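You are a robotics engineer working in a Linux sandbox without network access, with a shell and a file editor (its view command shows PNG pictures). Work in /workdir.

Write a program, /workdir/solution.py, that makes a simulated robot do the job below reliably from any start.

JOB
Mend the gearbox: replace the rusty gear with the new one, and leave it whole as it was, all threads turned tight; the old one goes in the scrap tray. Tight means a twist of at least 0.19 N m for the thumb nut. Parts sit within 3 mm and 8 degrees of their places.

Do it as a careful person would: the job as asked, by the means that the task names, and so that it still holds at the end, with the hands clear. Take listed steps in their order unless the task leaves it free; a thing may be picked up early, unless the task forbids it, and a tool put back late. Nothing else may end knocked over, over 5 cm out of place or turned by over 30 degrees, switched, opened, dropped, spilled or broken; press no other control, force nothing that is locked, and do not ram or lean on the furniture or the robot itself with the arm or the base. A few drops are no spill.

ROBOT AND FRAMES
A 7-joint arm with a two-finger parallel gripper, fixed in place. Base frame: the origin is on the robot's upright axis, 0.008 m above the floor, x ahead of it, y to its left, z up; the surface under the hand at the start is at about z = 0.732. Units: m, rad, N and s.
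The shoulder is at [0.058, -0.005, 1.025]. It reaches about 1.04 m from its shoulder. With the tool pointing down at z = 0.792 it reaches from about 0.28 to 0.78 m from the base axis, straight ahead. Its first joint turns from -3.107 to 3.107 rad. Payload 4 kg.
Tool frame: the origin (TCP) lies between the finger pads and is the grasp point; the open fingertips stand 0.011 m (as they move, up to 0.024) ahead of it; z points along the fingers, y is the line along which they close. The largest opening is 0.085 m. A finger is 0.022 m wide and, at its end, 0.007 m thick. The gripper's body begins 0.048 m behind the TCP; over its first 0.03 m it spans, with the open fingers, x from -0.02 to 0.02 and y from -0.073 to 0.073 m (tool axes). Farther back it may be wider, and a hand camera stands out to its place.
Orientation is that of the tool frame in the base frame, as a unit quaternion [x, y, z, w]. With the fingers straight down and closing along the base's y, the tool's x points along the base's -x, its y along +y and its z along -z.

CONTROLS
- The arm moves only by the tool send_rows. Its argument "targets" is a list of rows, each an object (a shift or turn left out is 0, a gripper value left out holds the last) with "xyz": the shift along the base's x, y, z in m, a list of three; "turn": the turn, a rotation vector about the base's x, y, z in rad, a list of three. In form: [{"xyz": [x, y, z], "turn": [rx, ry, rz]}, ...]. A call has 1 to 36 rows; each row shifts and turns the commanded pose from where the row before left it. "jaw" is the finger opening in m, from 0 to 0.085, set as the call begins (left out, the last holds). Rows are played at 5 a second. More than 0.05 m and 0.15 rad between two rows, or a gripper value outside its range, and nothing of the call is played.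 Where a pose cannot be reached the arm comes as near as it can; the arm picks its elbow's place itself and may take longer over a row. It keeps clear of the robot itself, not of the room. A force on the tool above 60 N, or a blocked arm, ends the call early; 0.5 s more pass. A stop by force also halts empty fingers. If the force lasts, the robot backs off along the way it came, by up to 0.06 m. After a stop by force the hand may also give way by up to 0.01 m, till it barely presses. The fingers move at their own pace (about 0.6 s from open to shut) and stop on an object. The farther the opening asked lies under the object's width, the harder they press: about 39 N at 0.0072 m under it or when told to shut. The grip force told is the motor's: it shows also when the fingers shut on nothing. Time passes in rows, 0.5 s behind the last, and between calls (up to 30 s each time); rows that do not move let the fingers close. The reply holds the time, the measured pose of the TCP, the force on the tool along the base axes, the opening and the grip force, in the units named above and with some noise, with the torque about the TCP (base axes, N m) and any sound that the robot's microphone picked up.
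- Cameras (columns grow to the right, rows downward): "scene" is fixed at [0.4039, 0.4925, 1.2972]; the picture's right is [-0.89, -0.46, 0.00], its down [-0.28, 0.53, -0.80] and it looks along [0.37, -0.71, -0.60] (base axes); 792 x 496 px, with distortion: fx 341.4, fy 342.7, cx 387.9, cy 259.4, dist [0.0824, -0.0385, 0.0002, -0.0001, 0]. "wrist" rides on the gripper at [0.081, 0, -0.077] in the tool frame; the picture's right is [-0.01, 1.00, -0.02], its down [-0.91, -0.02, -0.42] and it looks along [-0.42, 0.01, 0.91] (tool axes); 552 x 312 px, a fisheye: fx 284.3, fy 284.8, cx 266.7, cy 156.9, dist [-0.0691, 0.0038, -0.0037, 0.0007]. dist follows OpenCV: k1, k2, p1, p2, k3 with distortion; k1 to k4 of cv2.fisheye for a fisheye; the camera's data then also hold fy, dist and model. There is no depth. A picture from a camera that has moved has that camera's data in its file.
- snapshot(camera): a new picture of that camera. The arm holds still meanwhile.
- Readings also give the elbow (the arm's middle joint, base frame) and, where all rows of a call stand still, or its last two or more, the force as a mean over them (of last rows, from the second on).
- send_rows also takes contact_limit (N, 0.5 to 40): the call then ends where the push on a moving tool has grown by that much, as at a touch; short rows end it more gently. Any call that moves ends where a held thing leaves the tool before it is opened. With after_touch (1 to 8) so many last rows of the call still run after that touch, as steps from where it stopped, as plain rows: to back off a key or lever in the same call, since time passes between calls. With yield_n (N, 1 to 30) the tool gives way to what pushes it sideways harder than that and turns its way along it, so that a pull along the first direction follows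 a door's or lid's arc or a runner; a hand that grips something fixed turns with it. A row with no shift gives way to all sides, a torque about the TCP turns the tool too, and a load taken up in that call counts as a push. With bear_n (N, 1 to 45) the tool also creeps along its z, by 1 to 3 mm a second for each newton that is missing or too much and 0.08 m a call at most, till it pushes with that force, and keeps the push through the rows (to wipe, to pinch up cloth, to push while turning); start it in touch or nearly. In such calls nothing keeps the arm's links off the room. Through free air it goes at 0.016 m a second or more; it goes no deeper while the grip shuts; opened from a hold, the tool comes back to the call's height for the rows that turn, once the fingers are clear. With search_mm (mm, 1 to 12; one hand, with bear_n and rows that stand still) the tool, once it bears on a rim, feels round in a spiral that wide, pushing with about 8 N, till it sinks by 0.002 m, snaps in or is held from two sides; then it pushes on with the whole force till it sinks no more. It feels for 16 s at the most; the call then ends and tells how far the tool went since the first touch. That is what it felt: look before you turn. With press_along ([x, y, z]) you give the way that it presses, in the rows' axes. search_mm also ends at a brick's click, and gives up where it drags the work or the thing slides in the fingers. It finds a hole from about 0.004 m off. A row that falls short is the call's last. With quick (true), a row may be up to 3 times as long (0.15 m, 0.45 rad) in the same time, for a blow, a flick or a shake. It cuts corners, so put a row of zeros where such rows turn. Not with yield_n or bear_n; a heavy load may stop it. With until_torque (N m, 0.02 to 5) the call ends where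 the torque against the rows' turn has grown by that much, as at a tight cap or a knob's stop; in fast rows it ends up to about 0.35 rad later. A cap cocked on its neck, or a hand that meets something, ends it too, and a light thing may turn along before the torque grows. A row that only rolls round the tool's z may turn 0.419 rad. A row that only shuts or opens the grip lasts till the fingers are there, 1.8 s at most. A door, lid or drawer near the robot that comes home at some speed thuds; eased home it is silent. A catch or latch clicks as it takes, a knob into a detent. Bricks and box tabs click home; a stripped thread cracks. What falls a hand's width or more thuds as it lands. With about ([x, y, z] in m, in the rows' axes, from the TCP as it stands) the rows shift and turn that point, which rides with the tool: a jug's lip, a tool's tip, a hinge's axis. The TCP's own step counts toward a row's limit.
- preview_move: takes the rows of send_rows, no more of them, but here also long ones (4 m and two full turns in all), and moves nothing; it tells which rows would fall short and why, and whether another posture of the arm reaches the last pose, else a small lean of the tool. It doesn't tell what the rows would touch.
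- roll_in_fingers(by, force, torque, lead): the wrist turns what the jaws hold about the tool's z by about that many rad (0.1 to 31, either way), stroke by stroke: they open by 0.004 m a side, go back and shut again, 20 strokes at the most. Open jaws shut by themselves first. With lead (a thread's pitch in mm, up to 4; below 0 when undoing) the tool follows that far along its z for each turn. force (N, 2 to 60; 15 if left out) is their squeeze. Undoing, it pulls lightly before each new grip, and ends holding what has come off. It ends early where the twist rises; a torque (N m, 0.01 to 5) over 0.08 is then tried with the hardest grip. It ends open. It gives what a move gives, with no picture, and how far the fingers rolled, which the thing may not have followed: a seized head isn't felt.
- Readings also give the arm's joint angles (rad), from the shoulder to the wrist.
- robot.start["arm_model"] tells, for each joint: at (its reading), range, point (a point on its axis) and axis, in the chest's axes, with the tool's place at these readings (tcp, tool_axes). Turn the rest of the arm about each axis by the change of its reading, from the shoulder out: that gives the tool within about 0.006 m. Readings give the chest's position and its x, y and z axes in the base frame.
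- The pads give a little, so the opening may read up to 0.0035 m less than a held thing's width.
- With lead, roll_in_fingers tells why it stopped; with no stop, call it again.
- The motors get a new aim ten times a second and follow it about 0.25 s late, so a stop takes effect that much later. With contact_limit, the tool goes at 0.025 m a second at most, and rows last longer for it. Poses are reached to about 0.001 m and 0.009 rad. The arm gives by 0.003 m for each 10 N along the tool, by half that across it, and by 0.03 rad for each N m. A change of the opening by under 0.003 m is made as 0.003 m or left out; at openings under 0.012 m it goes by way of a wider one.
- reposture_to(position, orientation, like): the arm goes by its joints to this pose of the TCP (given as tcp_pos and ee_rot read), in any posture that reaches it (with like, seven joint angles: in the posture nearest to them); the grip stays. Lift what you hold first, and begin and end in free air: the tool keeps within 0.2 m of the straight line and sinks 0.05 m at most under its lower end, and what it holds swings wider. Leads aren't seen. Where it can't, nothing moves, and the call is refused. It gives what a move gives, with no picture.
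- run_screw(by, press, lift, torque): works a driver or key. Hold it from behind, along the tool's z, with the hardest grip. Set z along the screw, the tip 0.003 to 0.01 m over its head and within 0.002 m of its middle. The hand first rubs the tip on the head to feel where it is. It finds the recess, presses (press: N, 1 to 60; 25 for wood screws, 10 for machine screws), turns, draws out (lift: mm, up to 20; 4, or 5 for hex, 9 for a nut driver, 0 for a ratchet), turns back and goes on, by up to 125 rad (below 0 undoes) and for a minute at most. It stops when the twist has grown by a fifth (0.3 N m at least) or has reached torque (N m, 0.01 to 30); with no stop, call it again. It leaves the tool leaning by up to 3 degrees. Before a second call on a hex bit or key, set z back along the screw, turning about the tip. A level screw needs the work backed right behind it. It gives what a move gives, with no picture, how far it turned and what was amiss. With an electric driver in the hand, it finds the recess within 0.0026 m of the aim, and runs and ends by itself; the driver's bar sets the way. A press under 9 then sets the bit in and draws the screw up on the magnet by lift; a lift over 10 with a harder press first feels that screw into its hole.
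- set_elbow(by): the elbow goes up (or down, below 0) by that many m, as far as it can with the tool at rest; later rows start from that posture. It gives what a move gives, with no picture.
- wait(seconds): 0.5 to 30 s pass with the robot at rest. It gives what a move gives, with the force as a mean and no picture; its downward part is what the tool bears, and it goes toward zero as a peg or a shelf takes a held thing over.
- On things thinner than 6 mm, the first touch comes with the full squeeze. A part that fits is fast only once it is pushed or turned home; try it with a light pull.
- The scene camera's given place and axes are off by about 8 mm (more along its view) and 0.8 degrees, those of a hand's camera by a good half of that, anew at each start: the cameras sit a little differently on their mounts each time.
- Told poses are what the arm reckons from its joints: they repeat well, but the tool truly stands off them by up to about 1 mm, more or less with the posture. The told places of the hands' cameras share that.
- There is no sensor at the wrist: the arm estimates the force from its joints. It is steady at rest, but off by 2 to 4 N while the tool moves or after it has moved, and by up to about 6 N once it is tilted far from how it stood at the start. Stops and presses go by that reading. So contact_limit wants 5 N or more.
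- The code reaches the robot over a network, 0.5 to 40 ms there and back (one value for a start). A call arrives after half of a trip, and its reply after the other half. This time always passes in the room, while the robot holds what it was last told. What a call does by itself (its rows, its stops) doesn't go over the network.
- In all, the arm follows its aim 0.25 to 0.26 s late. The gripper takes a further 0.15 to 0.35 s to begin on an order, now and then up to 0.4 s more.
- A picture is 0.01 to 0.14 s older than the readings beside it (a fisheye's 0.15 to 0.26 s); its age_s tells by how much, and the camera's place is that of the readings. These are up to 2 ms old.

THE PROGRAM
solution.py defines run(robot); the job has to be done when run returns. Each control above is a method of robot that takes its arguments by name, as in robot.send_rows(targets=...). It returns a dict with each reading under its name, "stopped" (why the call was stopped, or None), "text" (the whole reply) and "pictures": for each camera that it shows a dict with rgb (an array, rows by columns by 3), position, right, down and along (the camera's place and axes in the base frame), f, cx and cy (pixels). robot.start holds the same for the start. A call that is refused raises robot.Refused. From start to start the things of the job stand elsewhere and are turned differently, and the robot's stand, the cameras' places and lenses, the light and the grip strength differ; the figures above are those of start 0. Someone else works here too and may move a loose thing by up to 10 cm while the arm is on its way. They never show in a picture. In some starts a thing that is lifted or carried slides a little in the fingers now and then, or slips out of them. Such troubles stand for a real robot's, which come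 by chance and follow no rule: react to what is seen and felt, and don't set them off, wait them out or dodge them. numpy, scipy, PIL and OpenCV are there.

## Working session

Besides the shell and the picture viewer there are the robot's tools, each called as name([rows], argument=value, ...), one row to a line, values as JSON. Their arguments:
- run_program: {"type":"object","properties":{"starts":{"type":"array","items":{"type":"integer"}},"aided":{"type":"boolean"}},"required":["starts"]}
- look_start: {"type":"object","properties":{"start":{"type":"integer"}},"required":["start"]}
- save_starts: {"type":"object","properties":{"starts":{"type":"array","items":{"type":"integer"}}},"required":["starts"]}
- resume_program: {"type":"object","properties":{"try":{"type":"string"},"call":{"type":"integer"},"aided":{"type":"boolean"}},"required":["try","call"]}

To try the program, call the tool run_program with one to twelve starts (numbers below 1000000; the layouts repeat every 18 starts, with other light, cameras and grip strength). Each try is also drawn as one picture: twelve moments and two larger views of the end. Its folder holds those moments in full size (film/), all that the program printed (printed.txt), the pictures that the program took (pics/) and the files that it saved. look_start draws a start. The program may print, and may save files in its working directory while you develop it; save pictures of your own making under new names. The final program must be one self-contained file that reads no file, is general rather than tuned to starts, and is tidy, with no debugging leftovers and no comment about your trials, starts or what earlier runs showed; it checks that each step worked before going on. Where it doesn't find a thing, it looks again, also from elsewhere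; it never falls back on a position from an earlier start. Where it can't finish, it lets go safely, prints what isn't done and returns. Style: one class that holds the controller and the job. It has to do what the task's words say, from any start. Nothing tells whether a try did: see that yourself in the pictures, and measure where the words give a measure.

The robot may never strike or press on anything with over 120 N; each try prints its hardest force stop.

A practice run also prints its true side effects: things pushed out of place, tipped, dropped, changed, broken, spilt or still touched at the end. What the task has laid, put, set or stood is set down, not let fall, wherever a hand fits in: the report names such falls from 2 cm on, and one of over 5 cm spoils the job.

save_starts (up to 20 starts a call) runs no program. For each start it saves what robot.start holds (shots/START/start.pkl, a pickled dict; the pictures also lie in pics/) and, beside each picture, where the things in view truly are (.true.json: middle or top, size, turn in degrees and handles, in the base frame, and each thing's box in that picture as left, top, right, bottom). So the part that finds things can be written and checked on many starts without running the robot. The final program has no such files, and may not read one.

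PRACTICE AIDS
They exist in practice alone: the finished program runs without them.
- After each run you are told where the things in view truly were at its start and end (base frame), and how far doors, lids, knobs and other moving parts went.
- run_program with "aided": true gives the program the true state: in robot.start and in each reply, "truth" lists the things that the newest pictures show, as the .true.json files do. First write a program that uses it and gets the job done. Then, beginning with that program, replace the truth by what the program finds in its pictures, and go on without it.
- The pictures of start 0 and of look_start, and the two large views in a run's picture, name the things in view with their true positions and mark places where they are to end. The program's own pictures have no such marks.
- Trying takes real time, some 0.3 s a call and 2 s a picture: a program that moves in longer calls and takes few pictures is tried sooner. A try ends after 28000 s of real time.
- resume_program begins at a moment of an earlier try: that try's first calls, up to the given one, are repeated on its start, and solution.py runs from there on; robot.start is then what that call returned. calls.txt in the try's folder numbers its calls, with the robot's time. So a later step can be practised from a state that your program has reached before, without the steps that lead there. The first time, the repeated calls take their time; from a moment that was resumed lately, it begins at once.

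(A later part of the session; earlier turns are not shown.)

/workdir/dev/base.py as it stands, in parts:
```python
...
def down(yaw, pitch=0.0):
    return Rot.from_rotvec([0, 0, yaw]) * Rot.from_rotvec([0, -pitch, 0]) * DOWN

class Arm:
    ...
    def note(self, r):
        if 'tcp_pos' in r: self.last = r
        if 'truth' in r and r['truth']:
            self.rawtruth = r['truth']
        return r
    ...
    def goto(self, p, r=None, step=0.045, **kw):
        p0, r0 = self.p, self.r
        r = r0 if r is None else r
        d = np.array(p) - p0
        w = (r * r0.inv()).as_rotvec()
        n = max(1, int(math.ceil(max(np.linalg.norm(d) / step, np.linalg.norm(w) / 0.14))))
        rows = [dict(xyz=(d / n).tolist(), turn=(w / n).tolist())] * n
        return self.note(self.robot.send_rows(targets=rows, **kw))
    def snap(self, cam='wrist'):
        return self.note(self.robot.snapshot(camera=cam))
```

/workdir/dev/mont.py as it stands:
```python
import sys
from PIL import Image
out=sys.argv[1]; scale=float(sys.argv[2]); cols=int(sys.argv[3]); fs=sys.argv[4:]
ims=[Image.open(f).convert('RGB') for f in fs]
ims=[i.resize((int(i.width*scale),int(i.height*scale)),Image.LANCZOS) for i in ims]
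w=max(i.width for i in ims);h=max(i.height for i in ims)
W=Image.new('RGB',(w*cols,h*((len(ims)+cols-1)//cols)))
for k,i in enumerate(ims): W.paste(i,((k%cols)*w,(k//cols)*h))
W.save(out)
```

run_program(starts=[0], aided=true)

```text
start 0: the program ran to its end; ended at 162 s after 28 calls; force stops 0; side effects: none; picture: runs/005_start0/film.png
truly, at the start (base frame, m): gear case middle [0.559, 0.04, 0.763], turned -94.0 degrees; gear middle [0.644, 0.304, 0.75], turned 126.0 degrees; drive pinion middle [0.563, 0.097, 0.772], turned -94.0 degrees; drive slider middle [0.554, -0.025, 0.76], turned -94.0 degrees; slider wiper middle [0.554, -0.027, 0.767], turned -94.0 degrees; gear case cover middle [0.559, 0.045, 0.784], turned -94.0 degrees; thumb nut middle [0.512, 0.084, 0.786], turned -94.0 degrees; thumb nut middle [0.605, -0.003, 0.786], turned -94.0 degrees; scrap tray top [0.555, -0.165, 0.736], turned -88.0 degrees; green work t-shirt middle [0.672, -0.378, 0.792], its own corners (two of the hem, then the upper outer ends) [[0.709, -0.295, 0.739], [0.69, -0.335, 0.739], [0.63, -0.302, 0.755], [0.647, -0.297, 0.739]], the middle of its top edge [0.664, -0.396, 0.834], 10% lying open; scrap tray middle [0.555, -0.165, 0.745], turned -88.0 degrees; small laundry basket middle [0.668, -0.385, 0.777], turned -92.0 degrees
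truly, at the end (base frame, m): gear case middle [0.559, 0.04, 0.763], turned -94.0 degrees; gear middle [0.644, 0.304, 0.75], turned 126.0 degrees; drive pinion middle [0.563, 0.097, 0.772], turned -94.0 degrees; drive slider middle [0.554, -0.025, 0.76], turned -94.0 degrees; gear case cover middle [0.559, 0.045, 0.784], turned -94.0 degrees; thumb nut middle [0.512, 0.084, 0.79], turned -162.0 degrees; thumb nut middle [0.605, -0.003, 0.786], turned -94.0 degrees; scrap tray top [0.555, -0.165, 0.736], turned -88.0 degrees; scrap tray middle [0.555, -0.165, 0.745], turned -88.0 degrees; gearbox leaflet middle [0.817, 0.033, 0.865], turned -101.0 degrees; gear board middle [0.56, 0.378, 0.741], turned -88.0 degrees
tact_force: [-1.2, 0.4, 0.6] | wrist_torque: [0.04, -0.1, 0.03] | grip_width: 0.0265 | grasp_force: 0.0 | joint angles: [0.028, 0.642, 0.045, 2.15, -0.08, 0.347, -1.487] | joints allow a turn about the tool's z of: [2.618, -5.934] | stopped in row 8: the force on the tool changed by as much as was asked; the commanded pose now lies on the row's line, as far along as the tool got
   rest [0.4204, -0.0008, 0.7565] [-1.3, 0.3, 0.3] 0.0265
0.008 before [-1.6, -1.0, -0.8] [0.4195, 0.0001, 0.7669] t: 29.9 | tcp_pos: [0.4198, 0.0005, 0.7571] | ee_rot: [-0.706, 0.708, 0.0, -0.001] | contact_force: [-1.1, -0.7, 0.2] | wrist_torque: [0.11, -0.15, -0.09] | grip_width: 0.0088 | grasp_force: 0.1 | joint angles: [0.037, 0.642, 0.052, 2.15, -0.086, 0.354, -1.489] | joints allow a turn about the tool's z of: [2.618, -5.934] | stopped in row 7: the force on the tool changed by as much as was asked; the commanded pose now lies on the row's line, as far along as the tool got
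   rest [0.4197, 0.0004, 0.7571] [-1.3, -0.2, 0.2] 0.0088
t: 102.2 | tcp_pos: [0.5118, 0.083, 0.8066] | ee_rot: [0.88, 0.474, 0.001, 0.0] | contact_force: [-0.2, -0.9, -0.3] | mean force: [-0.21, -0.92, -0.31] | wrist_torque: [0.11, 0.05, -0.14] | grip_width: 0.0383 | grasp_force: 0.0 | joint angles: [-0.07, 0.7, -0.379, 1.778, 0.365, 0.731, 0.487] | fingers rolled: -12.008 | strokes: 6
['stopped', 'text', 't', 'tcp_pos', 'ee_rot', 'contact_force', 'mean force', 'wrist_torque', 'grip_width', 'grasp_force', 'joint angles', 'elbow', 'chest position', 'chest axes', 'fingers rolled', 'strokes', 'truth', 'pictures']
[{'name': 'thumb nut', 'centre': [0.512, 0.084, 0.788], 'size': [0.026, 0.026, 0.015], 'yaw': -129.0, 'tilt': 0, 'foot_top_z': [0.78, 0.795]}, {'name': 'thumb nut', 'centre': [0.605, -0.003, 0.786], 'size': [0.026, 0.026, 0.015], 'yaw': -94.0, 'tilt': 0, 'foot_top_z': [0.778, 0.793]}]
t: 162.3 | tcp_pos: [0.5112, 0.083, 0.8083] | ee_rot: [-0.206, 0.978, 0.002, -0.002] | contact_force: [-1.3, -0.4, 0.2] | mean force: [-1.36, -0.46, 0.04] | wrist_torque: [0.14, -0.09, -0.17] | grip_width: 0.0383 | grasp_force: 0.1 | joint angles: [-0.387, 0.901, -0.953, 1.758, 0.874, 0.976, 2.63] | fingers rolled: -12.008 | strokes: 5
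[{'name': 'thumb nut', 'centre': [0.512, 0.084, 0.79], 'size': [0.026, 0.026, 0.015], 'yaw': -162.0, 'tilt': 0, 'foot_top_z': [0.782, 0.797]}, {'name': 'thumb nut', 'centre': [0.605, -0.003, 0.786], 'size': [0.026, 0.026, 0.015], 'yaw': -94.0, 'tilt': 0, 'foot_top_z': [0.778, 0.793]}]
```

```bash
cd /workdir; d=$(ls -d runs/* | tail -1); cat $d/printed.txt
```

```text
0.085 before [-1.2, -1.1, 0.2] [0.4193, 0.0001, 0.767] t: 7.7 | tcp_pos: [0.4193, -0.0002, 0.7434] | ee_rot: [-0.707, 0.708, 0.0, 0.0] | contact_force: [-1.7, -0.6, 1.3] | wrist_torque: [0.2, -0.26, 0.01] | grip_width: 0.0851 | grasp_force: 0.4 | joint angles: [0.019, 0.677, 0.031, 2.155, -0.066, 0.309, -1.503] | joints allow a turn about the tool's z of: [2.618, -5.934] | stopped in row 15: the force on the tool changed by as much as was asked; the commanded pose now lies on the row's line, as far along as the tool got
   rest [0.4193, -0.0002, 0.7435] [-1.6, -0.7, 1.0] 0.0851
0.056 before [-0.5, -1.2, -0.5] [0.4201, 0.0006, 0.7672] t: 13.5 | tcp_pos: [0.4206, 0.0005, 0.7526] | ee_rot: [-0.706, 0.708, 0.001, -0.003] | contact_force: [-0.4, -0.5, 0.6] | wrist_torque: [0.31, -0.11, -0.15] | grip_width: 0.0563 | grasp_force: 0.3 | joint angles: [0.033, 0.654, 0.045, 2.145, -0.072, 0.347, -1.503] | joints allow a turn about the tool's z of: [2.618, -5.934] | stopped in row 10: the force on the tool changed by as much as was asked; the commanded pose now lies on the row's line, as far along as the tool got
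   rest [0.4204, 0.0005, 0.7526] [-0.8, -0.4, 0.1] 0.0563
0.036 before [-1.4, -0.7, -1.0] [0.4194, 0.0003, 0.7666] t: 19.0 | tcp_pos: [0.4197, 0.0004, 0.7558] | ee_rot: [0.71, -0.705, 0.0, -0.001] | contact_force: [-1.2, -0.4, 1.1] | wrist_torque: [0.1, 0.04, -0.01] | grip_width: 0.0364 | grasp_force: 0.1 | joint angles: [0.026, 0.644, 0.04, 2.154, -0.073, 0.344, -1.489] | joints allow a turn about the tool's z of: [2.618, -5.934] | stopped in row 8: the force on the tool changed by as much as was asked; the commanded pose now lies on the row's line, as far along as the tool got
   rest [0.4196, 0.0004, 0.7558] [-1.2, -0.3, 0.8] 0.0364
0.026 before [-1.2, 0.6, -1.3] [0.4201, -0.0006, 0.7663] t: 24.4 | tcp_pos: [0.4205, -0.0008, 0.7565] | ee_rot: [-0.706, 0.708, 0.0, 0.001] | contact_force: [-1.2, 0.4, 0.6] | wrist_torque: [0.04, -0.1, 0.03] | grip_width: 0.0265 | grasp_force: 0.0 | joint angles: [0.028, 0.642, 0.045, 2.15, -0.08, 0.347, -1.487] | joints allow a turn about the tool's z of: [2.618, -5.934] | stopped in row 8: the force on the tool changed by as much as was asked; the commanded pose now lies on the row's line, as far along as the tool got
   rest [0.4204, -0.0008, 0.7565] [-1.3, 0.3, 0.3] 0.0265
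0.008 before [-1.6, -1.0, -0.8] [0.4195, 0.0001, 0.7669] t: 29.9 | tcp_pos: [0.4198, 0.0005, 0.7571] | ee_rot: [-0.706, 0.708, 0.0, -0.001] | contact_force: [-1.1, -0.7, 0.2] | wrist_torque: [0.11, -0.15, -0.09] | grip_width: 0.0088 | grasp_force: 0.1 | joint angles: [0.037, 0.642, 0.052, 2.15, -0.086, 0.354, -1.489] | joints allow a turn about the tool's z of: [2.618, -5.934] | stopped in row 7: the force on the tool changed by as much as was asked; the commanded pose now lies on the row's line, as far along as the tool got
   rest [0.4197, 0.0004, 0.7571] [-1.3, -0.2, 0.2] 0.0088
t: 102.2 | tcp_pos: [0.5118, 0.083, 0.8066] | ee_rot: [0.88, 0.474, 0.001, 0.0] | contact_force: [-0.2, -0.9, -0.3] | mean force: [-0.21, -0.92, -0.31] | wrist_torque: [0.11, 0.05, -0.14] | grip_width: 0.0383 | grasp_force: 0.0 | joint angles: [-0.07, 0.7, -0.379, 1.778, 0.365, 0.731, 0.487] | fingers rolled: -12.008 | strokes: 6
['stopped', 'text', 't', 'tcp_pos', 'ee_rot', 'contact_force', 'mean force', 'wrist_torque', 'grip_width', 'grasp_force', 'joint angles', 'elbow', 'chest position', 'chest axes', 'fingers rolled', 'strokes', 'truth', 'pictures']
[{'name': 'thumb nut', 'centre': [0.512, 0.084, 0.788], 'size': [0.026, 0.026, 0.015], 'yaw': -129.0, 'tilt': 0, 'foot_top_z': [0.78, 0.795]}, {'name': 'thumb nut', 'centre': [0.605, -0.003, 0.786], 'size': [0.026, 0.026, 0.015], 'yaw': -94.0, 'tilt': 0, 'foot_top_z': [0.778, 0.793]}]
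t: 162.3 | tcp_pos: [0.5112, 0.083, 0.8083] | ee_rot: [-0.206, 0.978, 0.002, -0.002] | contact_force: [-1.3, -0.4, 0.2] | mean force: [-1.36, -0.46, 0.04] | wrist_torque: [0.14, -0.09, -0.17] | grip_width: 0.0383 | grasp_force: 0.1 | joint angles: [-0.387, 0.901, -0.953, 1.758, 0.874, 0.976, 2.63] | fingers rolled: -12.008 | strokes: 5
[{'name': 'thumb nut', 'centre': [0.512, 0.084, 0.79], 'size': [0.026, 0.026, 0.015], 'yaw': -162.0, 'tilt': 0, 'foot_top_z': [0.782, 0.797]}, {'name': 'thumb nut', 'centre': [0.605, -0.003, 0.786], 'size': [0.026, 0.026, 0.015], 'yaw': -94.0, 'tilt': 0, 'foot_top_z': [0.778, 0.793]}]
```

```bash
cd /workdir; cat >> dev/base.py <<'EOF'

def short(r):
    return ' | '.join(l for l in r['text'].split('\n') if not l.startswith(('chest', 'elbow', 'joints allow', 'wrist_t', 'mean f')))

def tr(r, *names):
    return [(t['name'], t['centre'], t['yaw'], t['tilt'], t['foot_top_z'], t['size']) for t in r['truth'] if 'centre' in t and any(n in t['name'] for n in names)]
EOF
cat dev/base.py > solution.py; cat >> solution.py <<'EOF'

def run(robot):
    a = Arm(robot)
    T = 0.732
    yaw = math.radians(90)
    for (x, y), (px, py) in (((0.512, 0.084), (0.42, 0.10)), ((0.605, -0.003), (0.42, 0.16))):
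        a.goto([x, y, T + 0.12], down(yaw), jaw=0.045)
        a.goto([x, y, T + 0.073], down(yaw), step=0.02)
        for k in range(6):
            r = a.note(robot.roll_in_fingers(by=-31, force=20, lead=-1.0)); print(short(r))
            print(tr(a.snap(), 'nut'))
            if r['grasp_force'] > 3: break
        a.goto(a.p + [0, 0, 0.03], step=0.01); print(short(a.last)); a.snap()
        a.goto([px, py, T + 0.11], down(yaw))
        a.goto([px, py, T + 0.04], down(yaw))
        a.goto([px, py, T + 0.02], down(yaw), step=0.003, contact_limit=6); print(short(a.last))
        a.goto(a.p, jaw=0.045)
        a.goto([px, py, T + 0.12], down(yaw)); print(tr(a.snap(), 'nut'))
    a.goto([0.56, 0.05, T + 0.12], down(yaw), jaw=0.06); a.snap()
    a.goto([0.56, 0.05, T + 0.10], down(0.2), jaw=0.06); a.snap()
EOF
```

```text
(no output)
```

run_program(starts=[0], aided=true)

```text
start 0: the program ran to its end; ended at 237 s after 32 calls; force stops 0; side effects: none; picture: runs/006_start0/film.png
truly, at the start (base frame, m): gear case middle [0.559, 0.04, 0.763], turned -94.0 degrees; gear middle [0.644, 0.304, 0.75], turned 126.0 degrees; drive pinion middle [0.563, 0.097, 0.772], turned -94.0 degrees; drive slider middle [0.554, -0.025, 0.76], turned -94.0 degrees; slider wiper middle [0.554, -0.027, 0.767], turned -94.0 degrees; gear case cover middle [0.559, 0.045, 0.784], turned -94.0 degrees; thumb nut middle [0.512, 0.084, 0.786], turned -94.0 degrees; thumb nut middle [0.605, -0.003, 0.786], turned -94.0 degrees; scrap tray top [0.555, -0.165, 0.736], turned -88.0 degrees; green work t-shirt middle [0.672, -0.378, 0.792], its own corners (two of the hem, then the upper outer ends) [[0.709, -0.295, 0.739], [0.69, -0.335, 0.739], [0.63,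 -0.302, 0.755], [0.647, -0.297, 0.739]], the middle of its top edge [0.664, -0.396, 0.834], 10% lying open; scrap tray middle [0.555, -0.165, 0.745], turned -88.0 degrees; small laundry basket middle [0.668, -0.385, 0.777], turned -92.0 degrees
truly, at the end (base frame, m): gear case middle [0.559, 0.04, 0.763], turned -94.0 degrees; gear middle [0.644, 0.304, 0.75], turned 126.0 degrees; drive pinion middle [0.563, 0.097, 0.772], turned -94.0 degrees; drive slider middle [0.554, -0.025, 0.76], turned -94.0 degrees; slider wiper middle [0.553, -0.027, 0.767], turned -94.0 degrees; gear case cover middle [0.559, 0.045, 0.784], turned -94.0 degrees; thumb nut middle [0.417, 0.1, 0.74], turned 75.0 degrees; thumb nut middle [0.605, -0.003, 0.786], turned -94.0 degrees; scrap tray top [0.555, -0.165, 0.736], turned -88.0 degrees; scrap tray middle [0.555, -0.165, 0.745], turned -88.0 degrees; gearbox leaflet middle [0.817, 0.033, 0.865], turned -101.0 degrees; gear board middle [0.56, 0.378, 0.741], turned -88.0 degrees; green work t-shirt middle [0.672, -0.378, 0.792], its own corners (two of the hem, then the upper outer ends) [[0.709, -0.295, 0.739], [0.69, -0.335, 0.739], [0.63, -0.302, 0.755], [0.647, -0.297, 0.739]], the middle of its top edge [0.664, -0.396, 0.834], 10% lying open
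5116, 0.0831, 0.8168] | ee_rot: [-0.345, 0.939, 0.002, -0.001] | contact_force: [-1.3, 0.2, -0.7] | grip_width: 0.0252 | grasp_force: 38.9 | joint angles: [-0.408, 0.906, -1.0, 1.754, 0.892, 1.011, 2.906] | fingers rolled: -12.566 | strokes: 5 | stopped: it has come off its thread and is still held
[('thumb nut', [0.512, 0.084, 0.797], 25.0, 1, [0.79, 0.805], [0.026, 0.026, 0.015]), ('thumb nut', [0.605, -0.003, 0.786], -94.0, 0, [0.778, 0.793], [0.026, 0.026, 0.015])]
t: 212.9 | tcp_pos: [0.5119, 0.0833, 0.8468] | ee_rot: [-0.345, 0.939, 0.002, -0.001] | contact_force: [-1.1, -0.4, -1.4] | grip_width: 0.0252 | grasp_force: 39.2 | joint angles: [-0.428, 0.862, -1.042, 1.726, 0.84, 1.07, 2.943]
t: 218.4 | tcp_pos: [0.4162, 0.0999, 0.7936] | ee_rot: [-0.703, 0.711, -0.002, -0.001] | contact_force: [-0.5, -0.4, 0.6] | grip_width: 0.0252 | grasp_force: 39.4 | joint angles: [-0.403, 1.749, -2.007, 2.073, 1.524, 2.042, 3.06] | out of reach, approached as far as the arm can: row 10 (row 10: joint 6, 7 at its end (1 is at the shoulder); short by 0.005 m and 0.017 rad)
[('thumb nut', [0.417, 0.1, 0.74], 75.0, 0, [0.732, 0.747], [0.026, 0.026, 0.015]), ('thumb nut', [0.605, -0.003, 0.786], -94.0, 0, [0.778, 0.793], [0.026, 0.026, 0.015])]
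t: 225.2 | tcp_pos: [0.4211, 0.0996, 0.8511] | ee_rot: [-0.706, 0.708, -0.002, 0.0] | contact_force: [-1.7, -0.4, -0.3] | grip_width: 0.0 | grasp_force: 31.2 | joint angles: [-0.394, 1.616, -2.075, 2.007, 1.389, 2.049, 3.065] | fingers rolled: 0.0 | strokes: 0 | stopped: the jaws are shut, and hold nothing
[('thumb nut', [0.417, 0.1, 0.74], 75.0, 0, [0.732, 0.747], [0.026, 0.026, 0.015]), ('thumb nut', [0.605, -0.003, 0.786], -94.0, 0, [0.778, 0.793], [0.026, 0.026, 0.015])]
t: 226.5 | tcp_pos: [0.421, 0.0995, 0.881] | ee_rot: [-0.706, 0.708, -0.002, 0.0] | contact_force: [-1.6, -1.4, -1.4] | grip_width: 0.0 | grasp_force: 31.4 | joint angles: [-0.391, 1.55, -2.108, 1.97, 1.323, 2.056, 3.063]
t: 230.4 | tcp_pos: [0.4206, 0.1597, 0.7564] | ee_rot: [-0.706, 0.708, 0.001, -0.002] | contact_force: [-0.6, -1.4, 1.0] | grip_width: 0.0 | grasp_force: 31.4 | joint angles: [-0.33, 1.613, -1.714, 2.004, 1.545, 1.719, 3.035] | stopped in row 7: the force on the tool changed by as much as was asked; the commanded pose now lies on the row's line, as far along as the tool got
[('thumb nut', [0.417, 0.1, 0.74], 75.0, 0, [0.732, 0.747], [0.026, 0.026, 0.015]), ('thumb nut', [0.605, -0.003, 0.786], -94.0, 0, [0.778, 0.793], [0.026, 0.026, 0.015])]
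```

```bash
cd /workdir; d=$(ls -d runs/* | tail -1); cat $d/printed.txt; tail -3 $d/calls.txt; ls $d/pics/*wrist.png
```

```text
t: 76.2 | tcp_pos: [0.5115, 0.0836, 0.8077] | ee_rot: [-0.345, 0.938, -0.006, 0.0] | contact_force: [-1.0, -0.9, -0.6] | grip_width: 0.0392 | grasp_force: 0.0 | joint angles: [-0.421, 0.956, -1.056, 1.763, 0.979, 1.047, 2.834] | fingers rolled: -14.853 | strokes: 6
[('thumb nut', [0.512, 0.084, 0.788], 26.0, 0, [0.781, 0.796], [0.026, 0.026, 0.015]), ('thumb nut', [0.605, -0.003, 0.786], -94.0, 0, [0.778, 0.793], [0.026, 0.026, 0.015])]
t: 145.5 | tcp_pos: [0.5122, 0.0839, 0.8102] | ee_rot: [-0.345, 0.939, 0.0, 0.003] | contact_force: [-0.5, -1.5, 0.6] | grip_width: 0.0383 | grasp_force: 0.1 | joint angles: [-0.408, 0.92, -1.002, 1.765, 0.922, 1.0, 2.88] | fingers rolled: -12.566 | strokes: 5
[('thumb nut', [0.512, 0.084, 0.79], 25.0, 0, [0.783, 0.798], [0.026, 0.026, 0.015]), ('thumb nut', [0.605, -0.003, 0.786], -94.0, 0, [0.778, 0.793], [0.026, 0.026, 0.015])]
t: 211.6 | tcp_pos: [0.5116, 0.0831, 0.8168] | ee_rot: [-0.345, 0.939, 0.002, -0.001] | contact_force: [-1.3, 0.2, -0.7] | grip_width: 0.0252 | grasp_force: 38.9 | joint angles: [-0.408, 0.906, -1.0, 1.754, 0.892, 1.011, 2.906] | fingers rolled: -12.566 | strokes: 5 | stopped: it has come off its thread and is still held
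[('thumb nut', [0.512, 0.084, 0.797], 25.0, 1, [0.79, 0.805], [0.026, 0.026, 0.015]), ('thumb nut', [0.605, -0.003, 0.786], -94.0, 0, [0.778, 0.793], [0.026, 0.026, 0.015])]
t: 212.9 | tcp_pos: [0.5119, 0.0833, 0.8468] | ee_rot: [-0.345, 0.939, 0.002, -0.001] | contact_force: [-1.1, -0.4, -1.4] | grip_width: 0.0252 | grasp_force: 39.2 | joint angles: [-0.428, 0.862, -1.042, 1.726, 0.84, 1.07, 2.943]
t: 218.4 | tcp_pos: [0.4162, 0.0999, 0.7936] | ee_rot: [-0.703, 0.711, -0.002, -0.001] | contact_force: [-0.5, -0.4, 0.6] | grip_width: 0.0252 | grasp_force: 39.4 | joint angles: [-0.403, 1.749, -2.007, 2.073, 1.524, 2.042, 3.06] | out of reach, approached as far as the arm can: row 10 (row 10: joint 6, 7 at its end (1 is at the shoulder); short by 0.005 m and 0.017 rad)
[('thumb nut', [0.417, 0.1, 0.74], 75.0, 0, [0.732, 0.747], [0.026, 0.026, 0.015]), ('thumb nut', [0.605, -0.003, 0.786], -94.0, 0, [0.778, 0.793], [0.026, 0.026, 0.015])]
t: 225.2 | tcp_pos: [0.4211, 0.0996, 0.8511] | ee_rot: [-0.706, 0.708, -0.002, 0.0] | contact_force: [-1.7, -0.4, -0.3] | grip_width: 0.0 | grasp_force: 31.2 | joint angles: [-0.394, 1.616, -2.075, 2.007, 1.389, 2.049, 3.065] | fingers rolled: 0.0 | strokes: 0 | stopped: the jaws are shut, and hold nothing
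[('thumb nut', [0.417, 0.1, 0.74], 75.0, 0, [0.732, 0.747], [0.026, 0.026, 0.015]), ('thumb nut', [0.605, -0.003, 0.786], -94.0, 0, [0.778, 0.793], [0.026, 0.026, 0.015])]
t: 226.5 | tcp_pos: [0.421, 0.0995, 0.881] | ee_rot: [-0.706, 0.708, -0.002, 0.0] | contact_force: [-1.6, -1.4, -1.4] | grip_width: 0.0 | grasp_force: 31.4 | joint angles: [-0.391, 1.55, -2.108, 1.97, 1.323, 2.056, 3.063]
t: 230.4 | tcp_pos: [0.4206, 0.1597, 0.7564] | ee_rot: [-0.706, 0.708, 0.001, -0.002] | contact_force: [-0.6, -1.4, 1.0] | grip_width: 0.0 | grasp_force: 31.4 | joint angles: [-0.33, 1.613, -1.714, 2.004, 1.545, 1.719, 3.035] | stopped in row 7: the force on the tool changed by as much as was asked; the commanded pose now lies on the row's line, as far along as the tool got
[('thumb nut', [0.417, 0.1, 0.74], 75.0, 0, [0.732, 0.747], [0.026, 0.026, 0.015]), ('thumb nut', [0.605, -0.003, 0.786], -94.0, 0, [0.778, 0.793], [0.026, 0.026, 0.015])]
30 234.0 s snapshot
31 237.3 s send_rows
32 237.3 s snapshot
runs/006_start0/pics/000_wrist.png
runs/006_start0/pics/006_wrist.png
runs/006_start0/pics/009_wrist.png
runs/006_start0/pics/012_wrist.png
runs/006_start0/pics/014_wrist.png
runs/006_start0/pics/020_wrist.png
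runs/006_start0/pics/025_wrist.png
runs/006_start0/pics/027_wrist.png
runs/006_start0/pics/033_wrist.png
runs/006_start0/pics/035_wrist.png
runs/006_start0/pics/038_wrist.png
```

```bash
cd /workdir; cat > dev/base.py <<'EOF'
import math
import numpy as np
import cv2
from scipy.spatial.transform import Rotation as Rot

DOWN = Rot.from_quat([0, 1, 0, 0])

def down(yaw, pitch=0.0):
    return Rot.from_rotvec([0, 0, yaw]) * Rot.from_rotvec([0, -pitch, 0]) * DOWN

def wrap(a): return (a + math.pi) % (2 * math.pi) - math.pi

def yaw_of(r):
    y = r.as_matrix()[:, 1]
    return math.atan2(-y[0], y[1])

class Arm:
    def __init__(self, robot):
        self.robot = robot
        self.last = robot.start
        self.note(robot.start)
    def note(self, r):
        if 'tcp_pos' in r: self.last = r
        return r
    @property
    def p(self): return np.array(self.last['tcp_pos'], float)
    @property
    def r(self): return Rot.from_quat(self.last['ee_rot'])
    @property
    def q(self): return np.array(self.last['joint angles'], float)
    def goto(self, p, r=None, step=0.045, **kw):
        p0, r0 = self.p, self.r
        r = r0 if r is None else r
        d = np.array(p) - p0
        y0, y1 = yaw_of(r0), yaw_of(r)
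        dy = wrap(y1 - y0)
        az = lambda v: math.atan2(v[1], v[0] - 0.06)
        j7 = self.q[6] + dy - (az(p) - az(p0))
        if abs(j7) > 3.14 and abs(dy) > 0.3: dy -= math.copysign(2 * math.pi, j7)
        l0 = Rot.from_rotvec([0, 0, -y0]) * r0; l1 = Rot.from_rotvec([0, 0, -y1]) * r
        lw = (l1 * l0.inv()).as_rotvec()
        n = max(1, int(math.ceil(max(np.linalg.norm(d) / step, (abs(dy) + np.linalg.norm(lw)) / 0.14))))
        rs = [Rot.from_rotvec([0, 0, y0 + dy * k / n]) * Rot.from_rotvec(lw * k / n) * l0 for k in range(n + 1)]
        rows = [dict(xyz=(d / n).tolist(), turn=(rs[k + 1] * rs[k].inv()).as_rotvec().tolist()) for k in range(n)]
        for k in range(0, n, 36):
            out = self.note(self.robot.send_rows(targets=rows[k:k + 36], **kw))
            if out['stopped']: break
        return out
    def posture(self, p, r):
        az = math.atan2(p[1], p[0] - 0.06)
        like = [az, 0.7, 0, 1.6, 0, 0.8, float(np.clip(wrap(yaw_of(r) - math.pi - az), -3, 3))]
        return self.note(self.robot.reposture_to(position=list(map(float, p)), orientation=r.as_quat().tolist(), like=like))
    def snap(self, cam='wrist'):
        return self.note(self.robot.snapshot(camera=cam))

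def short(r):
    return ' | '.join(l for l in r['text'].split('\n') if not l.startswith(('chest', 'elbow', 'joints allow', 'wrist_t', 'mean f')))

def tr(r, *names):
    return [(t['name'], t['centre'], t['yaw'], t['tilt'], t['foot_top_z'], t['size']) for t in r['truth'] if 'centre' in t and any(n in t['name'] for n in names)]
EOF
cat dev/base.py > solution.py; cat >> solution.py <<'EOF'

def run(robot):
    a = Arm(robot)
    T = 0.732
    yaw = math.radians(90)
    for (x, y), (px, py) in (((0.512, 0.084), (0.42, 0.10)), ((0.605, -0.003), (0.42, 0.16))):
        print(short(a.posture([x, y, T + 0.14], down(math.pi))))
        a.goto([x, y, T + 0.073], step=0.02, jaw=0.045)
        for k in range(6):
            r = a.note(robot.roll_in_fingers(by=-31, force=20, lead=-1.0))
            if r['grasp_force'] > 3: break
        print(k, short(r))
        a.goto(a.p + [0, 0, 0.06], step=0.01); a.snap()
        print(short(a.posture([px, py, T + 0.13], down(yaw))))
        a.goto([px, py, T + 0.04], down(yaw))
        a.goto([px, py, T + 0.02], down(yaw), step=0.003, contact_limit=6); print(short(a.last))
        a.goto(a.p, jaw=0.045)
        a.goto([px, py, T + 0.14], down(yaw)); print(tr(a.snap(), 'nut'))
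    a.goto([0.56, 0.05, T + 0.12], down(yaw), jaw=0.06); a.snap()
    a.goto([0.56, 0.05, T + 0.10], down(math.pi), jaw=0.06); a.snap()
EOF
```

```text
(no output)
```

run_program(starts=[0], aided=true)

```text
start 0: the program ran to its end; ended at 499 s after 31 calls; force stops 0; side effects: none; picture: runs/007_start0/film.png
truly, at the start (base frame, m): gear case middle [0.559, 0.04, 0.763], turned -94.0 degrees; gear middle [0.644, 0.304, 0.75], turned 126.0 degrees; drive pinion middle [0.563, 0.097, 0.772], turned -94.0 degrees; drive slider middle [0.554, -0.025, 0.76], turned -94.0 degrees; slider wiper middle [0.554, -0.027, 0.767], turned -94.0 degrees; gear case cover middle [0.559, 0.045, 0.784], turned -94.0 degrees; thumb nut middle [0.512, 0.084, 0.786], turned -94.0 degrees; thumb nut middle [0.605, -0.003, 0.786], turned -94.0 degrees; scrap tray top [0.555, -0.165, 0.736], turned -88.0 degrees; green work t-shirt middle [0.672, -0.378, 0.792], its own corners (two of the hem, then the upper outer ends) [[0.709, -0.295, 0.739], [0.69, -0.335, 0.739], [0.63, -0.302, 0.755], [0.647, -0.297, 0.739]], the middle of its top edge [0.664, -0.396, 0.834], 10% lying open; scrap tray middle [0.555, -0.165, 0.745], turned -88.0 degrees; small laundry basket middle [0.668, -0.385, 0.777], turned -92.0 degrees
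truly, at the end (base frame, m): gear case middle [0.559, 0.04, 0.763], turned -94.0 degrees; gear middle [0.644, 0.304, 0.75], turned 126.0 degrees; drive pinion middle [0.563, 0.097, 0.772], turned -94.0 degrees; drive slider middle [0.554, -0.025, 0.76], turned -94.0 degrees; gear case cover middle [0.559, 0.045, 0.784], turned -94.0 degrees; thumb nut middle [0.483, 0.083, 0.745], turned -48.0 degrees; thumb nut middle [0.42, 0.16, 0.74], turned 107.0 degrees; scrap tray top [0.555, -0.165, 0.736], turned -88.0 degrees; scrap tray middle [0.555, -0.165, 0.745], turned -88.0 degrees; gearbox leaflet middle [0.817, 0.033, 0.865], turned -101.0 degrees; gear board middle [0.56, 0.378, 0.741], turned -88.0 degrees
0.5118, 0.0831, 0.8151] | ee_rot: [-0.337, 0.941, 0.004, 0.003] | contact_force: [-0.8, 0.3, -2.4] | grip_width: 0.0256 | grasp_force: 39.0 | joint angles: [-0.41, 0.901, -0.99, 1.761, 0.888, 0.99, 2.894] | fingers rolled: -12.566 | strokes: 5 | stopped: it has come off its thread and is still held
t: 219.6 | tcp_pos: [0.4579, 0.099, 0.855] | ee_rot: [0.6, 0.8, -0.002, 0.003] | contact_force: [-1.0, -1.4, -0.4] | grip_width: 0.0 | grasp_force: 31.5 | joint angles: [-0.276, 0.628, -0.77, 1.892, 0.579, 0.859, 1.061] | heard: thud | stopped: the held thing left the tool; the commanded pose is now the measured one
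t: 227.0 | tcp_pos: [0.4196, 0.1, 0.7567] | ee_rot: [0.708, -0.707, 0.001, -0.001] | contact_force: [-1.7, -1.6, 1.1] | grip_width: 0.0 | grasp_force: 30.8 | joint angles: [0.41, 0.658, 0.195, 2.115, -0.314, 0.393, -1.532] | stopped in row 7: the force on the tool changed by as much as was asked; the commanded pose now lies on the row's line, as far along as the tool got
[('thumb nut', [0.483, 0.083, 0.745], -48.0, 155, [0.73, 0.759], [0.026, 0.026, 0.015]), ('thumb nut', [0.605, -0.003, 0.786], -94.0, 0, [0.778, 0.793], [0.026, 0.026, 0.015])]
t: 235.1 | tcp_pos: [0.6048, -0.0028, 0.8716] | ee_rot: [1.0, -0.001, -0.002, -0.001] | contact_force: [-1.0, -1.0, -0.5] | grip_width: 0.0452 | grasp_force: 0.2 | joint angles: [-0.014, 0.716, -0.01, 1.393, 0.007, 1.035, 0.002]
3 t: 471.7 | tcp_pos: [0.6053, -0.0043, 0.8164] | ee_rot: [-0.239, 0.971, -0.006, 0.0] | contact_force: [-0.6, -0.7, -1.7] | grip_width: 0.0252 | grasp_force: 38.8 | joint angles: [-0.459, 0.995, -0.908, 1.431, 0.836, 1.126, 3.032] | fingers rolled: -3.159 | strokes: 3 | stopped: it has come off its thread and is still held
t: 489.4 | tcp_pos: [0.4197, 0.16, 0.8624] | ee_rot: [-0.706, 0.708, 0.001, 0.001] | contact_force: [-0.4, -0.4, -1.1] | grip_width: 0.0252 | grasp_force: 38.9 | joint angles: [0.208, 0.468, -0.283, 1.95, 0.185, 0.749, -2.171]
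t: 492.5 | tcp_pos: [0.4203, 0.1602, 0.7579] | ee_rot: [0.709, -0.705, 0.0, 0.0] | contact_force: [-0.6, -0.4, 0.2] | grip_width: 0.0252 | grasp_force: 39.3 | joint angles: [0.281, 0.689, -0.188, 2.032, 0.279, 0.445, -2.246] | stopped in row 7: the force on the tool changed by as much as was asked; the commanded pose now lies on the row's line, as far along as the tool got
[('thumb nut', [0.483, 0.083, 0.745], -48.0, 156, [0.73, 0.759], [0.026, 0.026, 0.015]), ('thumb nut', [0.42, 0.16, 0.74], 107.0, 0, [0.732, 0.747], [0.026, 0.026, 0.015])]
```

```bash
cd /workdir; d=$(ls -d runs/* | tail -1); head -4 $d/printed.txt; tail -1 $d/calls.txt; f=($(ls $d/pics/*wrist.png)); python3 dev/mont.py pics/a.png 1.6 2 ${f[@]: -4}
```

```text
t: 6.9 | tcp_pos: [0.5116, 0.0843, 0.872] | ee_rot: [1.0, 0.002, 0.002, 0.002] | contact_force: [-1.3, -1.5, -0.4] | grip_width: 0.0851 | grasp_force: 0.0 | joint angles: [0.155, 0.548, -0.044, 1.724, 0.035, 0.867, -0.209]
2 t: 210.9 | tcp_pos: [0.5118, 0.0831, 0.8151] | ee_rot: [-0.337, 0.941, 0.004, 0.003] | contact_force: [-0.8, 0.3, -2.4] | grip_width: 0.0256 | grasp_force: 39.0 | joint angles: [-0.41, 0.901, -0.99, 1.761, 0.888, 0.99, 2.894] | fingers rolled: -12.566 | strokes: 5 | stopped: it has come off its thread and is still held
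t: 219.6 | tcp_pos: [0.4579, 0.099, 0.855] | ee_rot: [0.6, 0.8, -0.002, 0.003] | contact_force: [-1.0, -1.4, -0.4] | grip_width: 0.0 | grasp_force: 31.5 | joint angles: [-0.276, 0.628, -0.77, 1.892, 0.579, 0.859, 1.061] | heard: thud | stopped: the held thing left the tool; the commanded pose is now the measured one
t: 227.0 | tcp_pos: [0.4196, 0.1, 0.7567] | ee_rot: [0.708, -0.707, 0.001, -0.001] | contact_force: [-1.7, -1.6, 1.1] | grip_width: 0.0 | grasp_force: 30.8 | joint angles: [0.41, 0.658, 0.195, 2.115, -0.314, 0.393, -1.532] | stopped in row 7: the force on the tool changed by as much as was asked; the commanded pose now lies on the row's line, as far along as the tool got
31 498.7 s snapshot
```

View /workdir/pics/a.png

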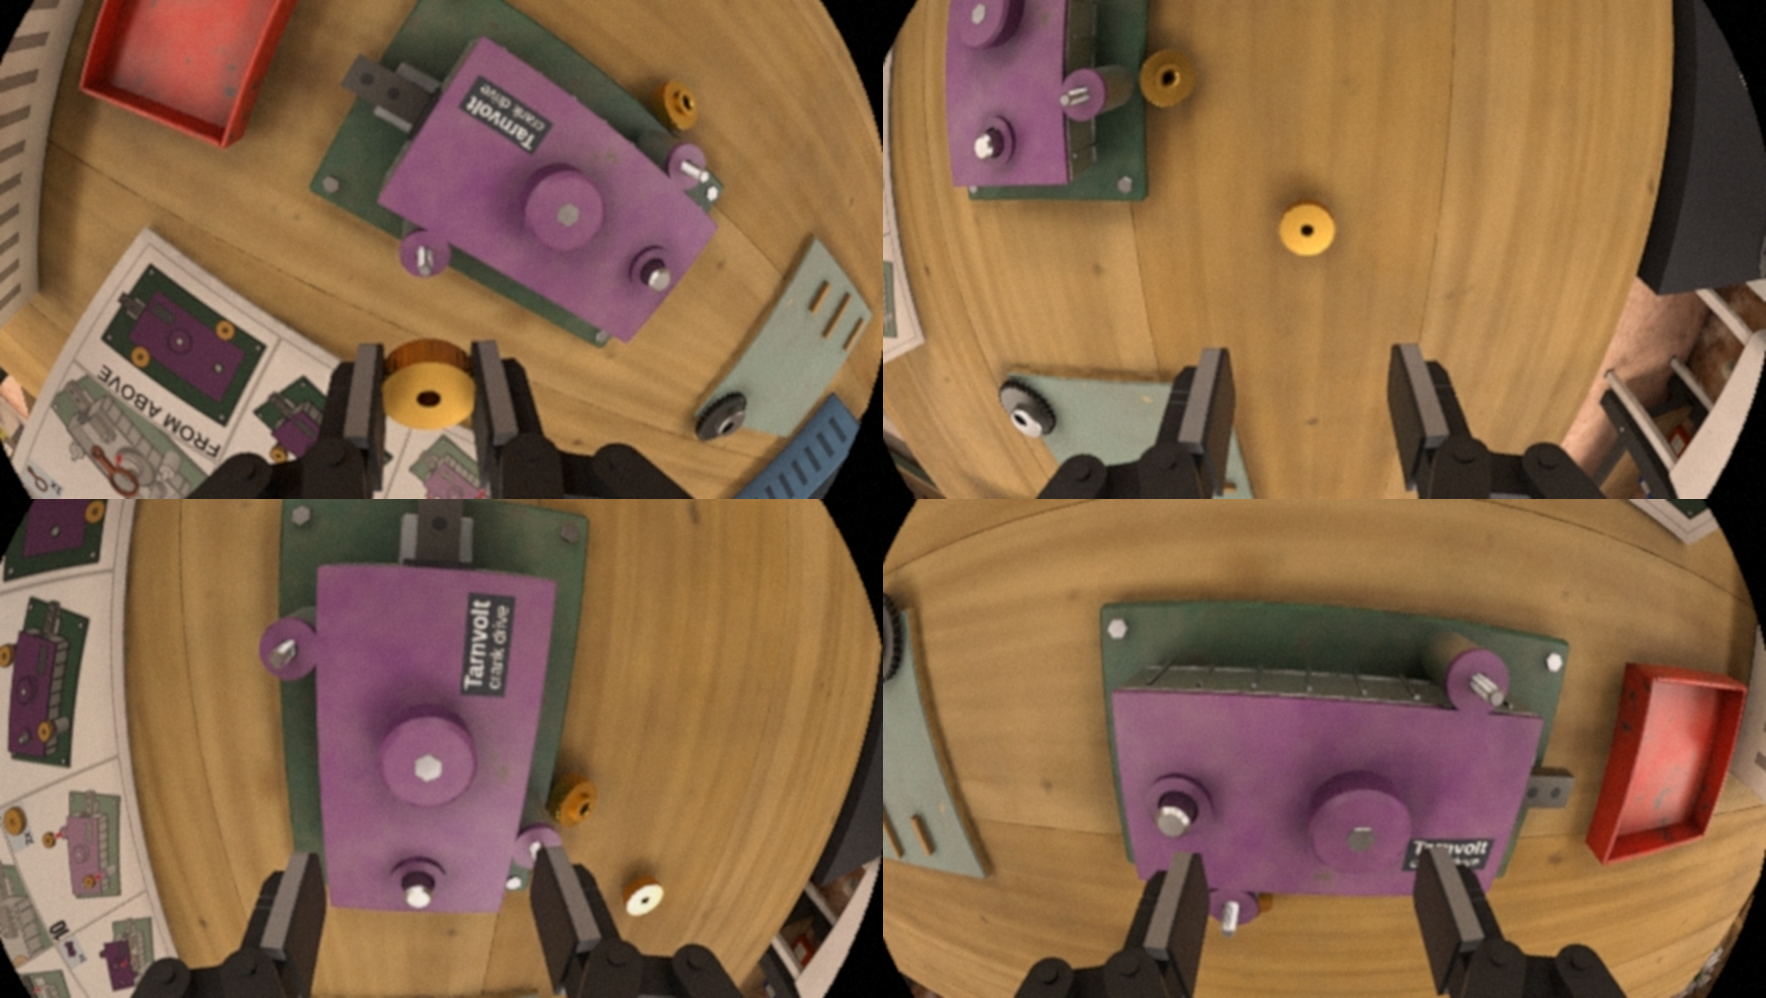

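```bash
cd /workdir; cat dev/base.py > solution.py; cat >> solution.py <<'EOF'

def run(robot):
    import time; t0 = time.time()
    a = Arm(robot)
    T = 0.732
    cy = math.radians(-94)
    C = np.array([0.559, 0.04])
    def W(x, y, z): return np.array([C[0] + x * math.cos(cy) - y * math.sin(cy), C[1] + x * math.sin(cy) + y * math.cos(cy), T + z])
    R = down(cy + math.pi)
    a.goto(W(0, 0, 0.11), R, jaw=0.06); a.snap()
    a.goto(W(0, 0, 0.073), R, step=0.01, contact_limit=8); print(short(a.last))
    a.goto(a.p, jaw=0.0); print(short(a.last)); a.snap()
    a.goto(W(0, 0, 0.11), R, step=0.005); print(short(a.last)); print(tr(a.snap(), 'cover'))
    a.goto([0.40, -0.1, T + 0.11], R); print(short(a.last))
    a.goto([0.40, -0.1, T + 0.05], R)
    a.goto([0.40, -0.1, T + 0.02], R, step=0.003, contact_limit=6); print(short(a.last))
    a.goto(a.p, jaw=0.06)
    a.goto([0.40, -0.1, T + 0.13], R); print(tr(a.snap(), 'cover'))
    for yaw, x, y, z in ((90, 0, 0, 0.10), (180, 0, 0, 0.10), (270, 0, 0, 0.10), (270, 0.03, 0, 0.075), (180, 0, -0.02, 0.075), (90, -0.01, 0, 0.075)):
        a.goto(W(x, y, z), down(math.radians(yaw - 4)), jaw=0.085); r = a.snap()
    for t in r['truth']: print(t)
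    print(time.time() - t0)
EOF
```

```text
(no output)
```

resume_program(try="runs/007_start0", call=30, aided=true)

```text
start 0: the program ran to its end; ended at 529 s after 25 calls; force stops 0; side effects: none; picture: runs/008_start0/film.png
truly, at the start (base frame, m): gear case middle [0.559, 0.04, 0.763], turned -94.0 degrees; gear middle [0.644, 0.304, 0.75], turned 126.0 degrees; drive pinion middle [0.563, 0.097, 0.772], turned -94.0 degrees; drive slider middle [0.554, -0.025, 0.76], turned -94.0 degrees; slider wiper middle [0.554, -0.027, 0.767], turned -94.0 degrees; gear case cover middle [0.559, 0.045, 0.784], turned -94.0 degrees; thumb nut middle [0.512, 0.084, 0.786], turned -94.0 degrees; thumb nut middle [0.605, -0.003, 0.786], turned -94.0 degrees; scrap tray top [0.555, -0.165, 0.736], turned -88.0 degrees; green work t-shirt middle [0.672, -0.378, 0.792], its own corners (two of the hem, then the upper outer ends) [[0.709, -0.295, 0.739], [0.69, -0.335, 0.739], [0.63, -0.302, 0.755], [0.647, -0.297, 0.739]], the middle of its top edge [0.664, -0.396, 0.834], 10% lying open; scrap tray middle [0.555, -0.165, 0.745], turned -88.0 degrees; small laundry basket middle [0.668, -0.385, 0.777], turned -92.0 degrees
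truly, at the end (base frame, m): gear case middle [0.559, 0.04, 0.763], turned -94.0 degrees; gear bush middle [0.56, 0.06, 0.761], turned -94.0 degrees; gear middle [0.644, 0.304, 0.75], turned 126.0 degrees; drive pinion middle [0.563, 0.097, 0.772], turned -94.0 degrees; drive slider middle [0.554, -0.025, 0.76], turned -94.0 degrees; connecting rod middle [0.558, 0.037, 0.763], turned -94.0 degrees; slider wiper middle [0.553, -0.027, 0.767], turned -94.0 degrees; gear case cover middle [0.402, -0.096, 0.742], turned -94.0 degrees; thumb nut middle [0.483, 0.083, 0.745], turned -48.0 degrees; thumb nut middle [0.42, 0.16, 0.74], turned 107.0 degrees; rusty gear middle [0.56, 0.06, 0.76], turned -94.0 degrees; scrap tray top [0.555, -0.165, 0.736], turned -88.0 degrees; scrap tray middle [0.555, -0.165, 0.745], turned -88.0 degrees; gearbox leaflet middle [0.817, 0.033, 0.865], turned -101.0 degrees; gear board middle [0.56, 0.378, 0.741], turned -88.0 degrees; green work t-shirt middle [0.672, -0.378, 0.792], its own corners (two of the hem, then the upper outer ends) [[0.709, -0.295, 0.739], [0.69, -0.335, 0.739], [0.63, -0.302, 0.755], [0.647, -0.297, 0.739]], the middle of its top edge [0.664, -0.396, 0.834], 10% lying open
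96, 0.742], -94.0, 0, [0.732, 0.751], [0.148, 0.122, 0.019])]
{'name': 'gear case', 'centre': [0.559, 0.04, 0.763], 'size': [0.2, 0.13, 0.061], 'yaw': -94.0, 'tilt': 0, 'foot_top_z': [0.732, 0.793]}
{'name': 'gear bush', 'centre': [0.56, 0.06, 0.761], 'size': [0.013, 0.013, 0.02], 'yaw': -94.0, 'tilt': 0, 'foot_top_z': [0.751, 0.771]}
{'name': 'gear', 'centre': [0.644, 0.304, 0.75], 'size': [0.055, 0.056, 0.018], 'yaw': 126.0, 'tilt': 0, 'foot_top_z': [0.741, 0.759]}
{'name': 'drive pinion', 'centre': [0.563, 0.097, 0.772], 'size': [0.024, 0.024, 0.041], 'yaw': -94.0, 'tilt': 0, 'foot_top_z': [0.751, 0.792]}
{'name': 'drive slider', 'centre': [0.554, -0.025, 0.76], 'size': [0.086, 0.016, 0.022], 'yaw': -94.0, 'tilt': 0, 'foot_top_z': [0.748, 0.771]}
{'name': 'connecting rod', 'centre': [0.558, 0.037, 0.763], 'size': [0.074, 0.04, 0.008], 'yaw': -94.0, 'tilt': 0, 'foot_top_z': [0.759, 0.767]}
{'name': 'slider wiper', 'centre': [0.553, -0.027, 0.767], 'size': [0.01, 0.024, 0.014], 'yaw': -94.0, 'tilt': 0, 'foot_top_z': [0.759, 0.774]}
{'name': 'gear case cover', 'centre': [0.402, -0.096, 0.742], 'size': [0.148, 0.122, 0.019], 'yaw': -94.0, 'tilt': 0, 'foot_top_z': [0.732, 0.751]}
{'name': 'thumb nut', 'centre': [0.483, 0.083, 0.745], 'size': [0.026, 0.026, 0.015], 'yaw': -48.0, 'tilt': 156, 'foot_top_z': [0.73, 0.759]}
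{'name': 'thumb nut', 'centre': [0.42, 0.16, 0.74], 'size': [0.026, 0.026, 0.015], 'yaw': 107.0, 'tilt': 0, 'foot_top_z': [0.732, 0.747]}
{'name': 'rusty gear', 'centre': [0.56, 0.06, 0.76], 'size': [0.055, 0.055, 0.018], 'yaw': -94.0, 'tilt': 0, 'foot_top_z': [0.751, 0.769]}
{'name': 'scrap tray', 'top': [0.555, -0.165, 0.736], 'size': [0.1, 0.1], 'yaw': -88.0}
{'name': 'scrap tray', 'centre': [0.555, -0.165, 0.745], 'size': [0.11, 0.11, 0.025], 'yaw': -88.0, 'tilt': 0, 'foot_top_z': [0.732, 0.757]}
{'name': 'gearbox leaflet', 'centre': [0.817, 0.033, 0.865], 'size': [0.42, 0.193, 0.265], 'yaw': -101.0, 'tilt': 0, 'foot_top_z': [0.732, 0.998]}
{'name': 'gear board', 'centre': [0.56, 0.378, 0.741], 'size': [0.22, 0.18, 0.017], 'yaw': -88.0, 'tilt': 0, 'foot_top_z': [0.732, 0.749]}
{'name': 'green work t-shirt', 'centre': [0.672, -0.378, 0.792], 'corners': [[0.76, -0.434, 0.807], [0.767, -0.306, 0.774], [0.571, -0.302, 0.739], [0.567, -0.417, 0.747]], 'top_z': 0.907, 'own_corners': [[0.709, -0.295, 0.739], [0.69, -0.335, 0.739], [0.63, -0.302, 0.755], [0.647, -0.297, 0.739]], 'lies_open': 0.1, 'neck': [0.664, -0.396, 0.834]}
34.345460414886475
```

```bash
cd /workdir; d=$(ls -d runs/* | tail -1); echo $d; cat $d/printed.txt | head -7; tail -1 $d/calls.txt; cat runs/007_start0/calls.txt | tail -4; f=($(ls $d/pics/*wrist.png)); python3 dev/mont.py pics/a.png 1.6 2 ${f[@]: -6};  python3 dev/mont.py pics/b.png 1.3 2 ${f[@]: -10:4}
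```

```text
runs/008_start0
t: 503.7 | tcp_pos: [0.559, 0.0403, 0.8045] | ee_rot: [-0.682, 0.731, 0.001, 0.0] | contact_force: [-0.4, -0.6, 1.1] | grip_width: 0.0599 | grasp_force: 0.1 | joint angles: [-0.061, 0.747, -0.22, 1.628, 0.208, 0.791, -1.89]
t: 505.5 | tcp_pos: [0.5586, 0.0404, 0.8043] | ee_rot: [-0.682, 0.731, 0.001, 0.0] | contact_force: [-0.5, -0.5, 0.7] | grip_width: 0.0331 | grasp_force: 38.7 | joint angles: [-0.059, 0.747, -0.22, 1.63, 0.208, 0.789, -1.892]
t: 507.6 | tcp_pos: [0.5594, 0.0402, 0.8422] | ee_rot: [-0.681, 0.732, 0.001, 0.0] | contact_force: [-0.8, -0.5, -1.6] | grip_width: 0.0331 | grasp_force: 38.8 | joint angles: [-0.065, 0.688, -0.229, 1.595, 0.183, 0.883, -1.871]
[('gear case cover', [0.56, 0.045, 0.822], -94.0, 0, [0.812, 0.832], [0.148, 0.122, 0.019])]
t: 509.1 | tcp_pos: [0.3994, -0.0996, 0.8425] | ee_rot: [-0.682, 0.731, 0.002, 0.001] | contact_force: [-0.6, -0.2, -1.5] | grip_width: 0.0331 | grasp_force: 38.4 | joint angles: [-0.49, 0.442, -0.26, 2.094, 0.182, 0.628, -1.534]
t: 512.4 | tcp_pos: [0.4013, -0.1004, 0.7622] | ee_rot: [-0.681, 0.732, -0.001, -0.001] | contact_force: [-1.4, -0.9, -0.3] | grip_width: 0.0331 | grasp_force: 38.6 | joint angles: [-0.391, 0.634, -0.143, 2.157, 0.251, 0.365, -1.602] | stopped in row 9: the force on the tool changed by as much as was asked; the commanded pose now lies on the row's line, as far along as the tool got
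[('gear case cover', [0.402, -0.096, 0.742], -94.0, 0, [0.732, 0.751], [0.148, 0.122, 0.019])]
55 528.9 s snapshot
28 495.8 s send_rows
29 495.8 s snapshot
30 498.7 s send_rows
31 498.7 s snapshot
```

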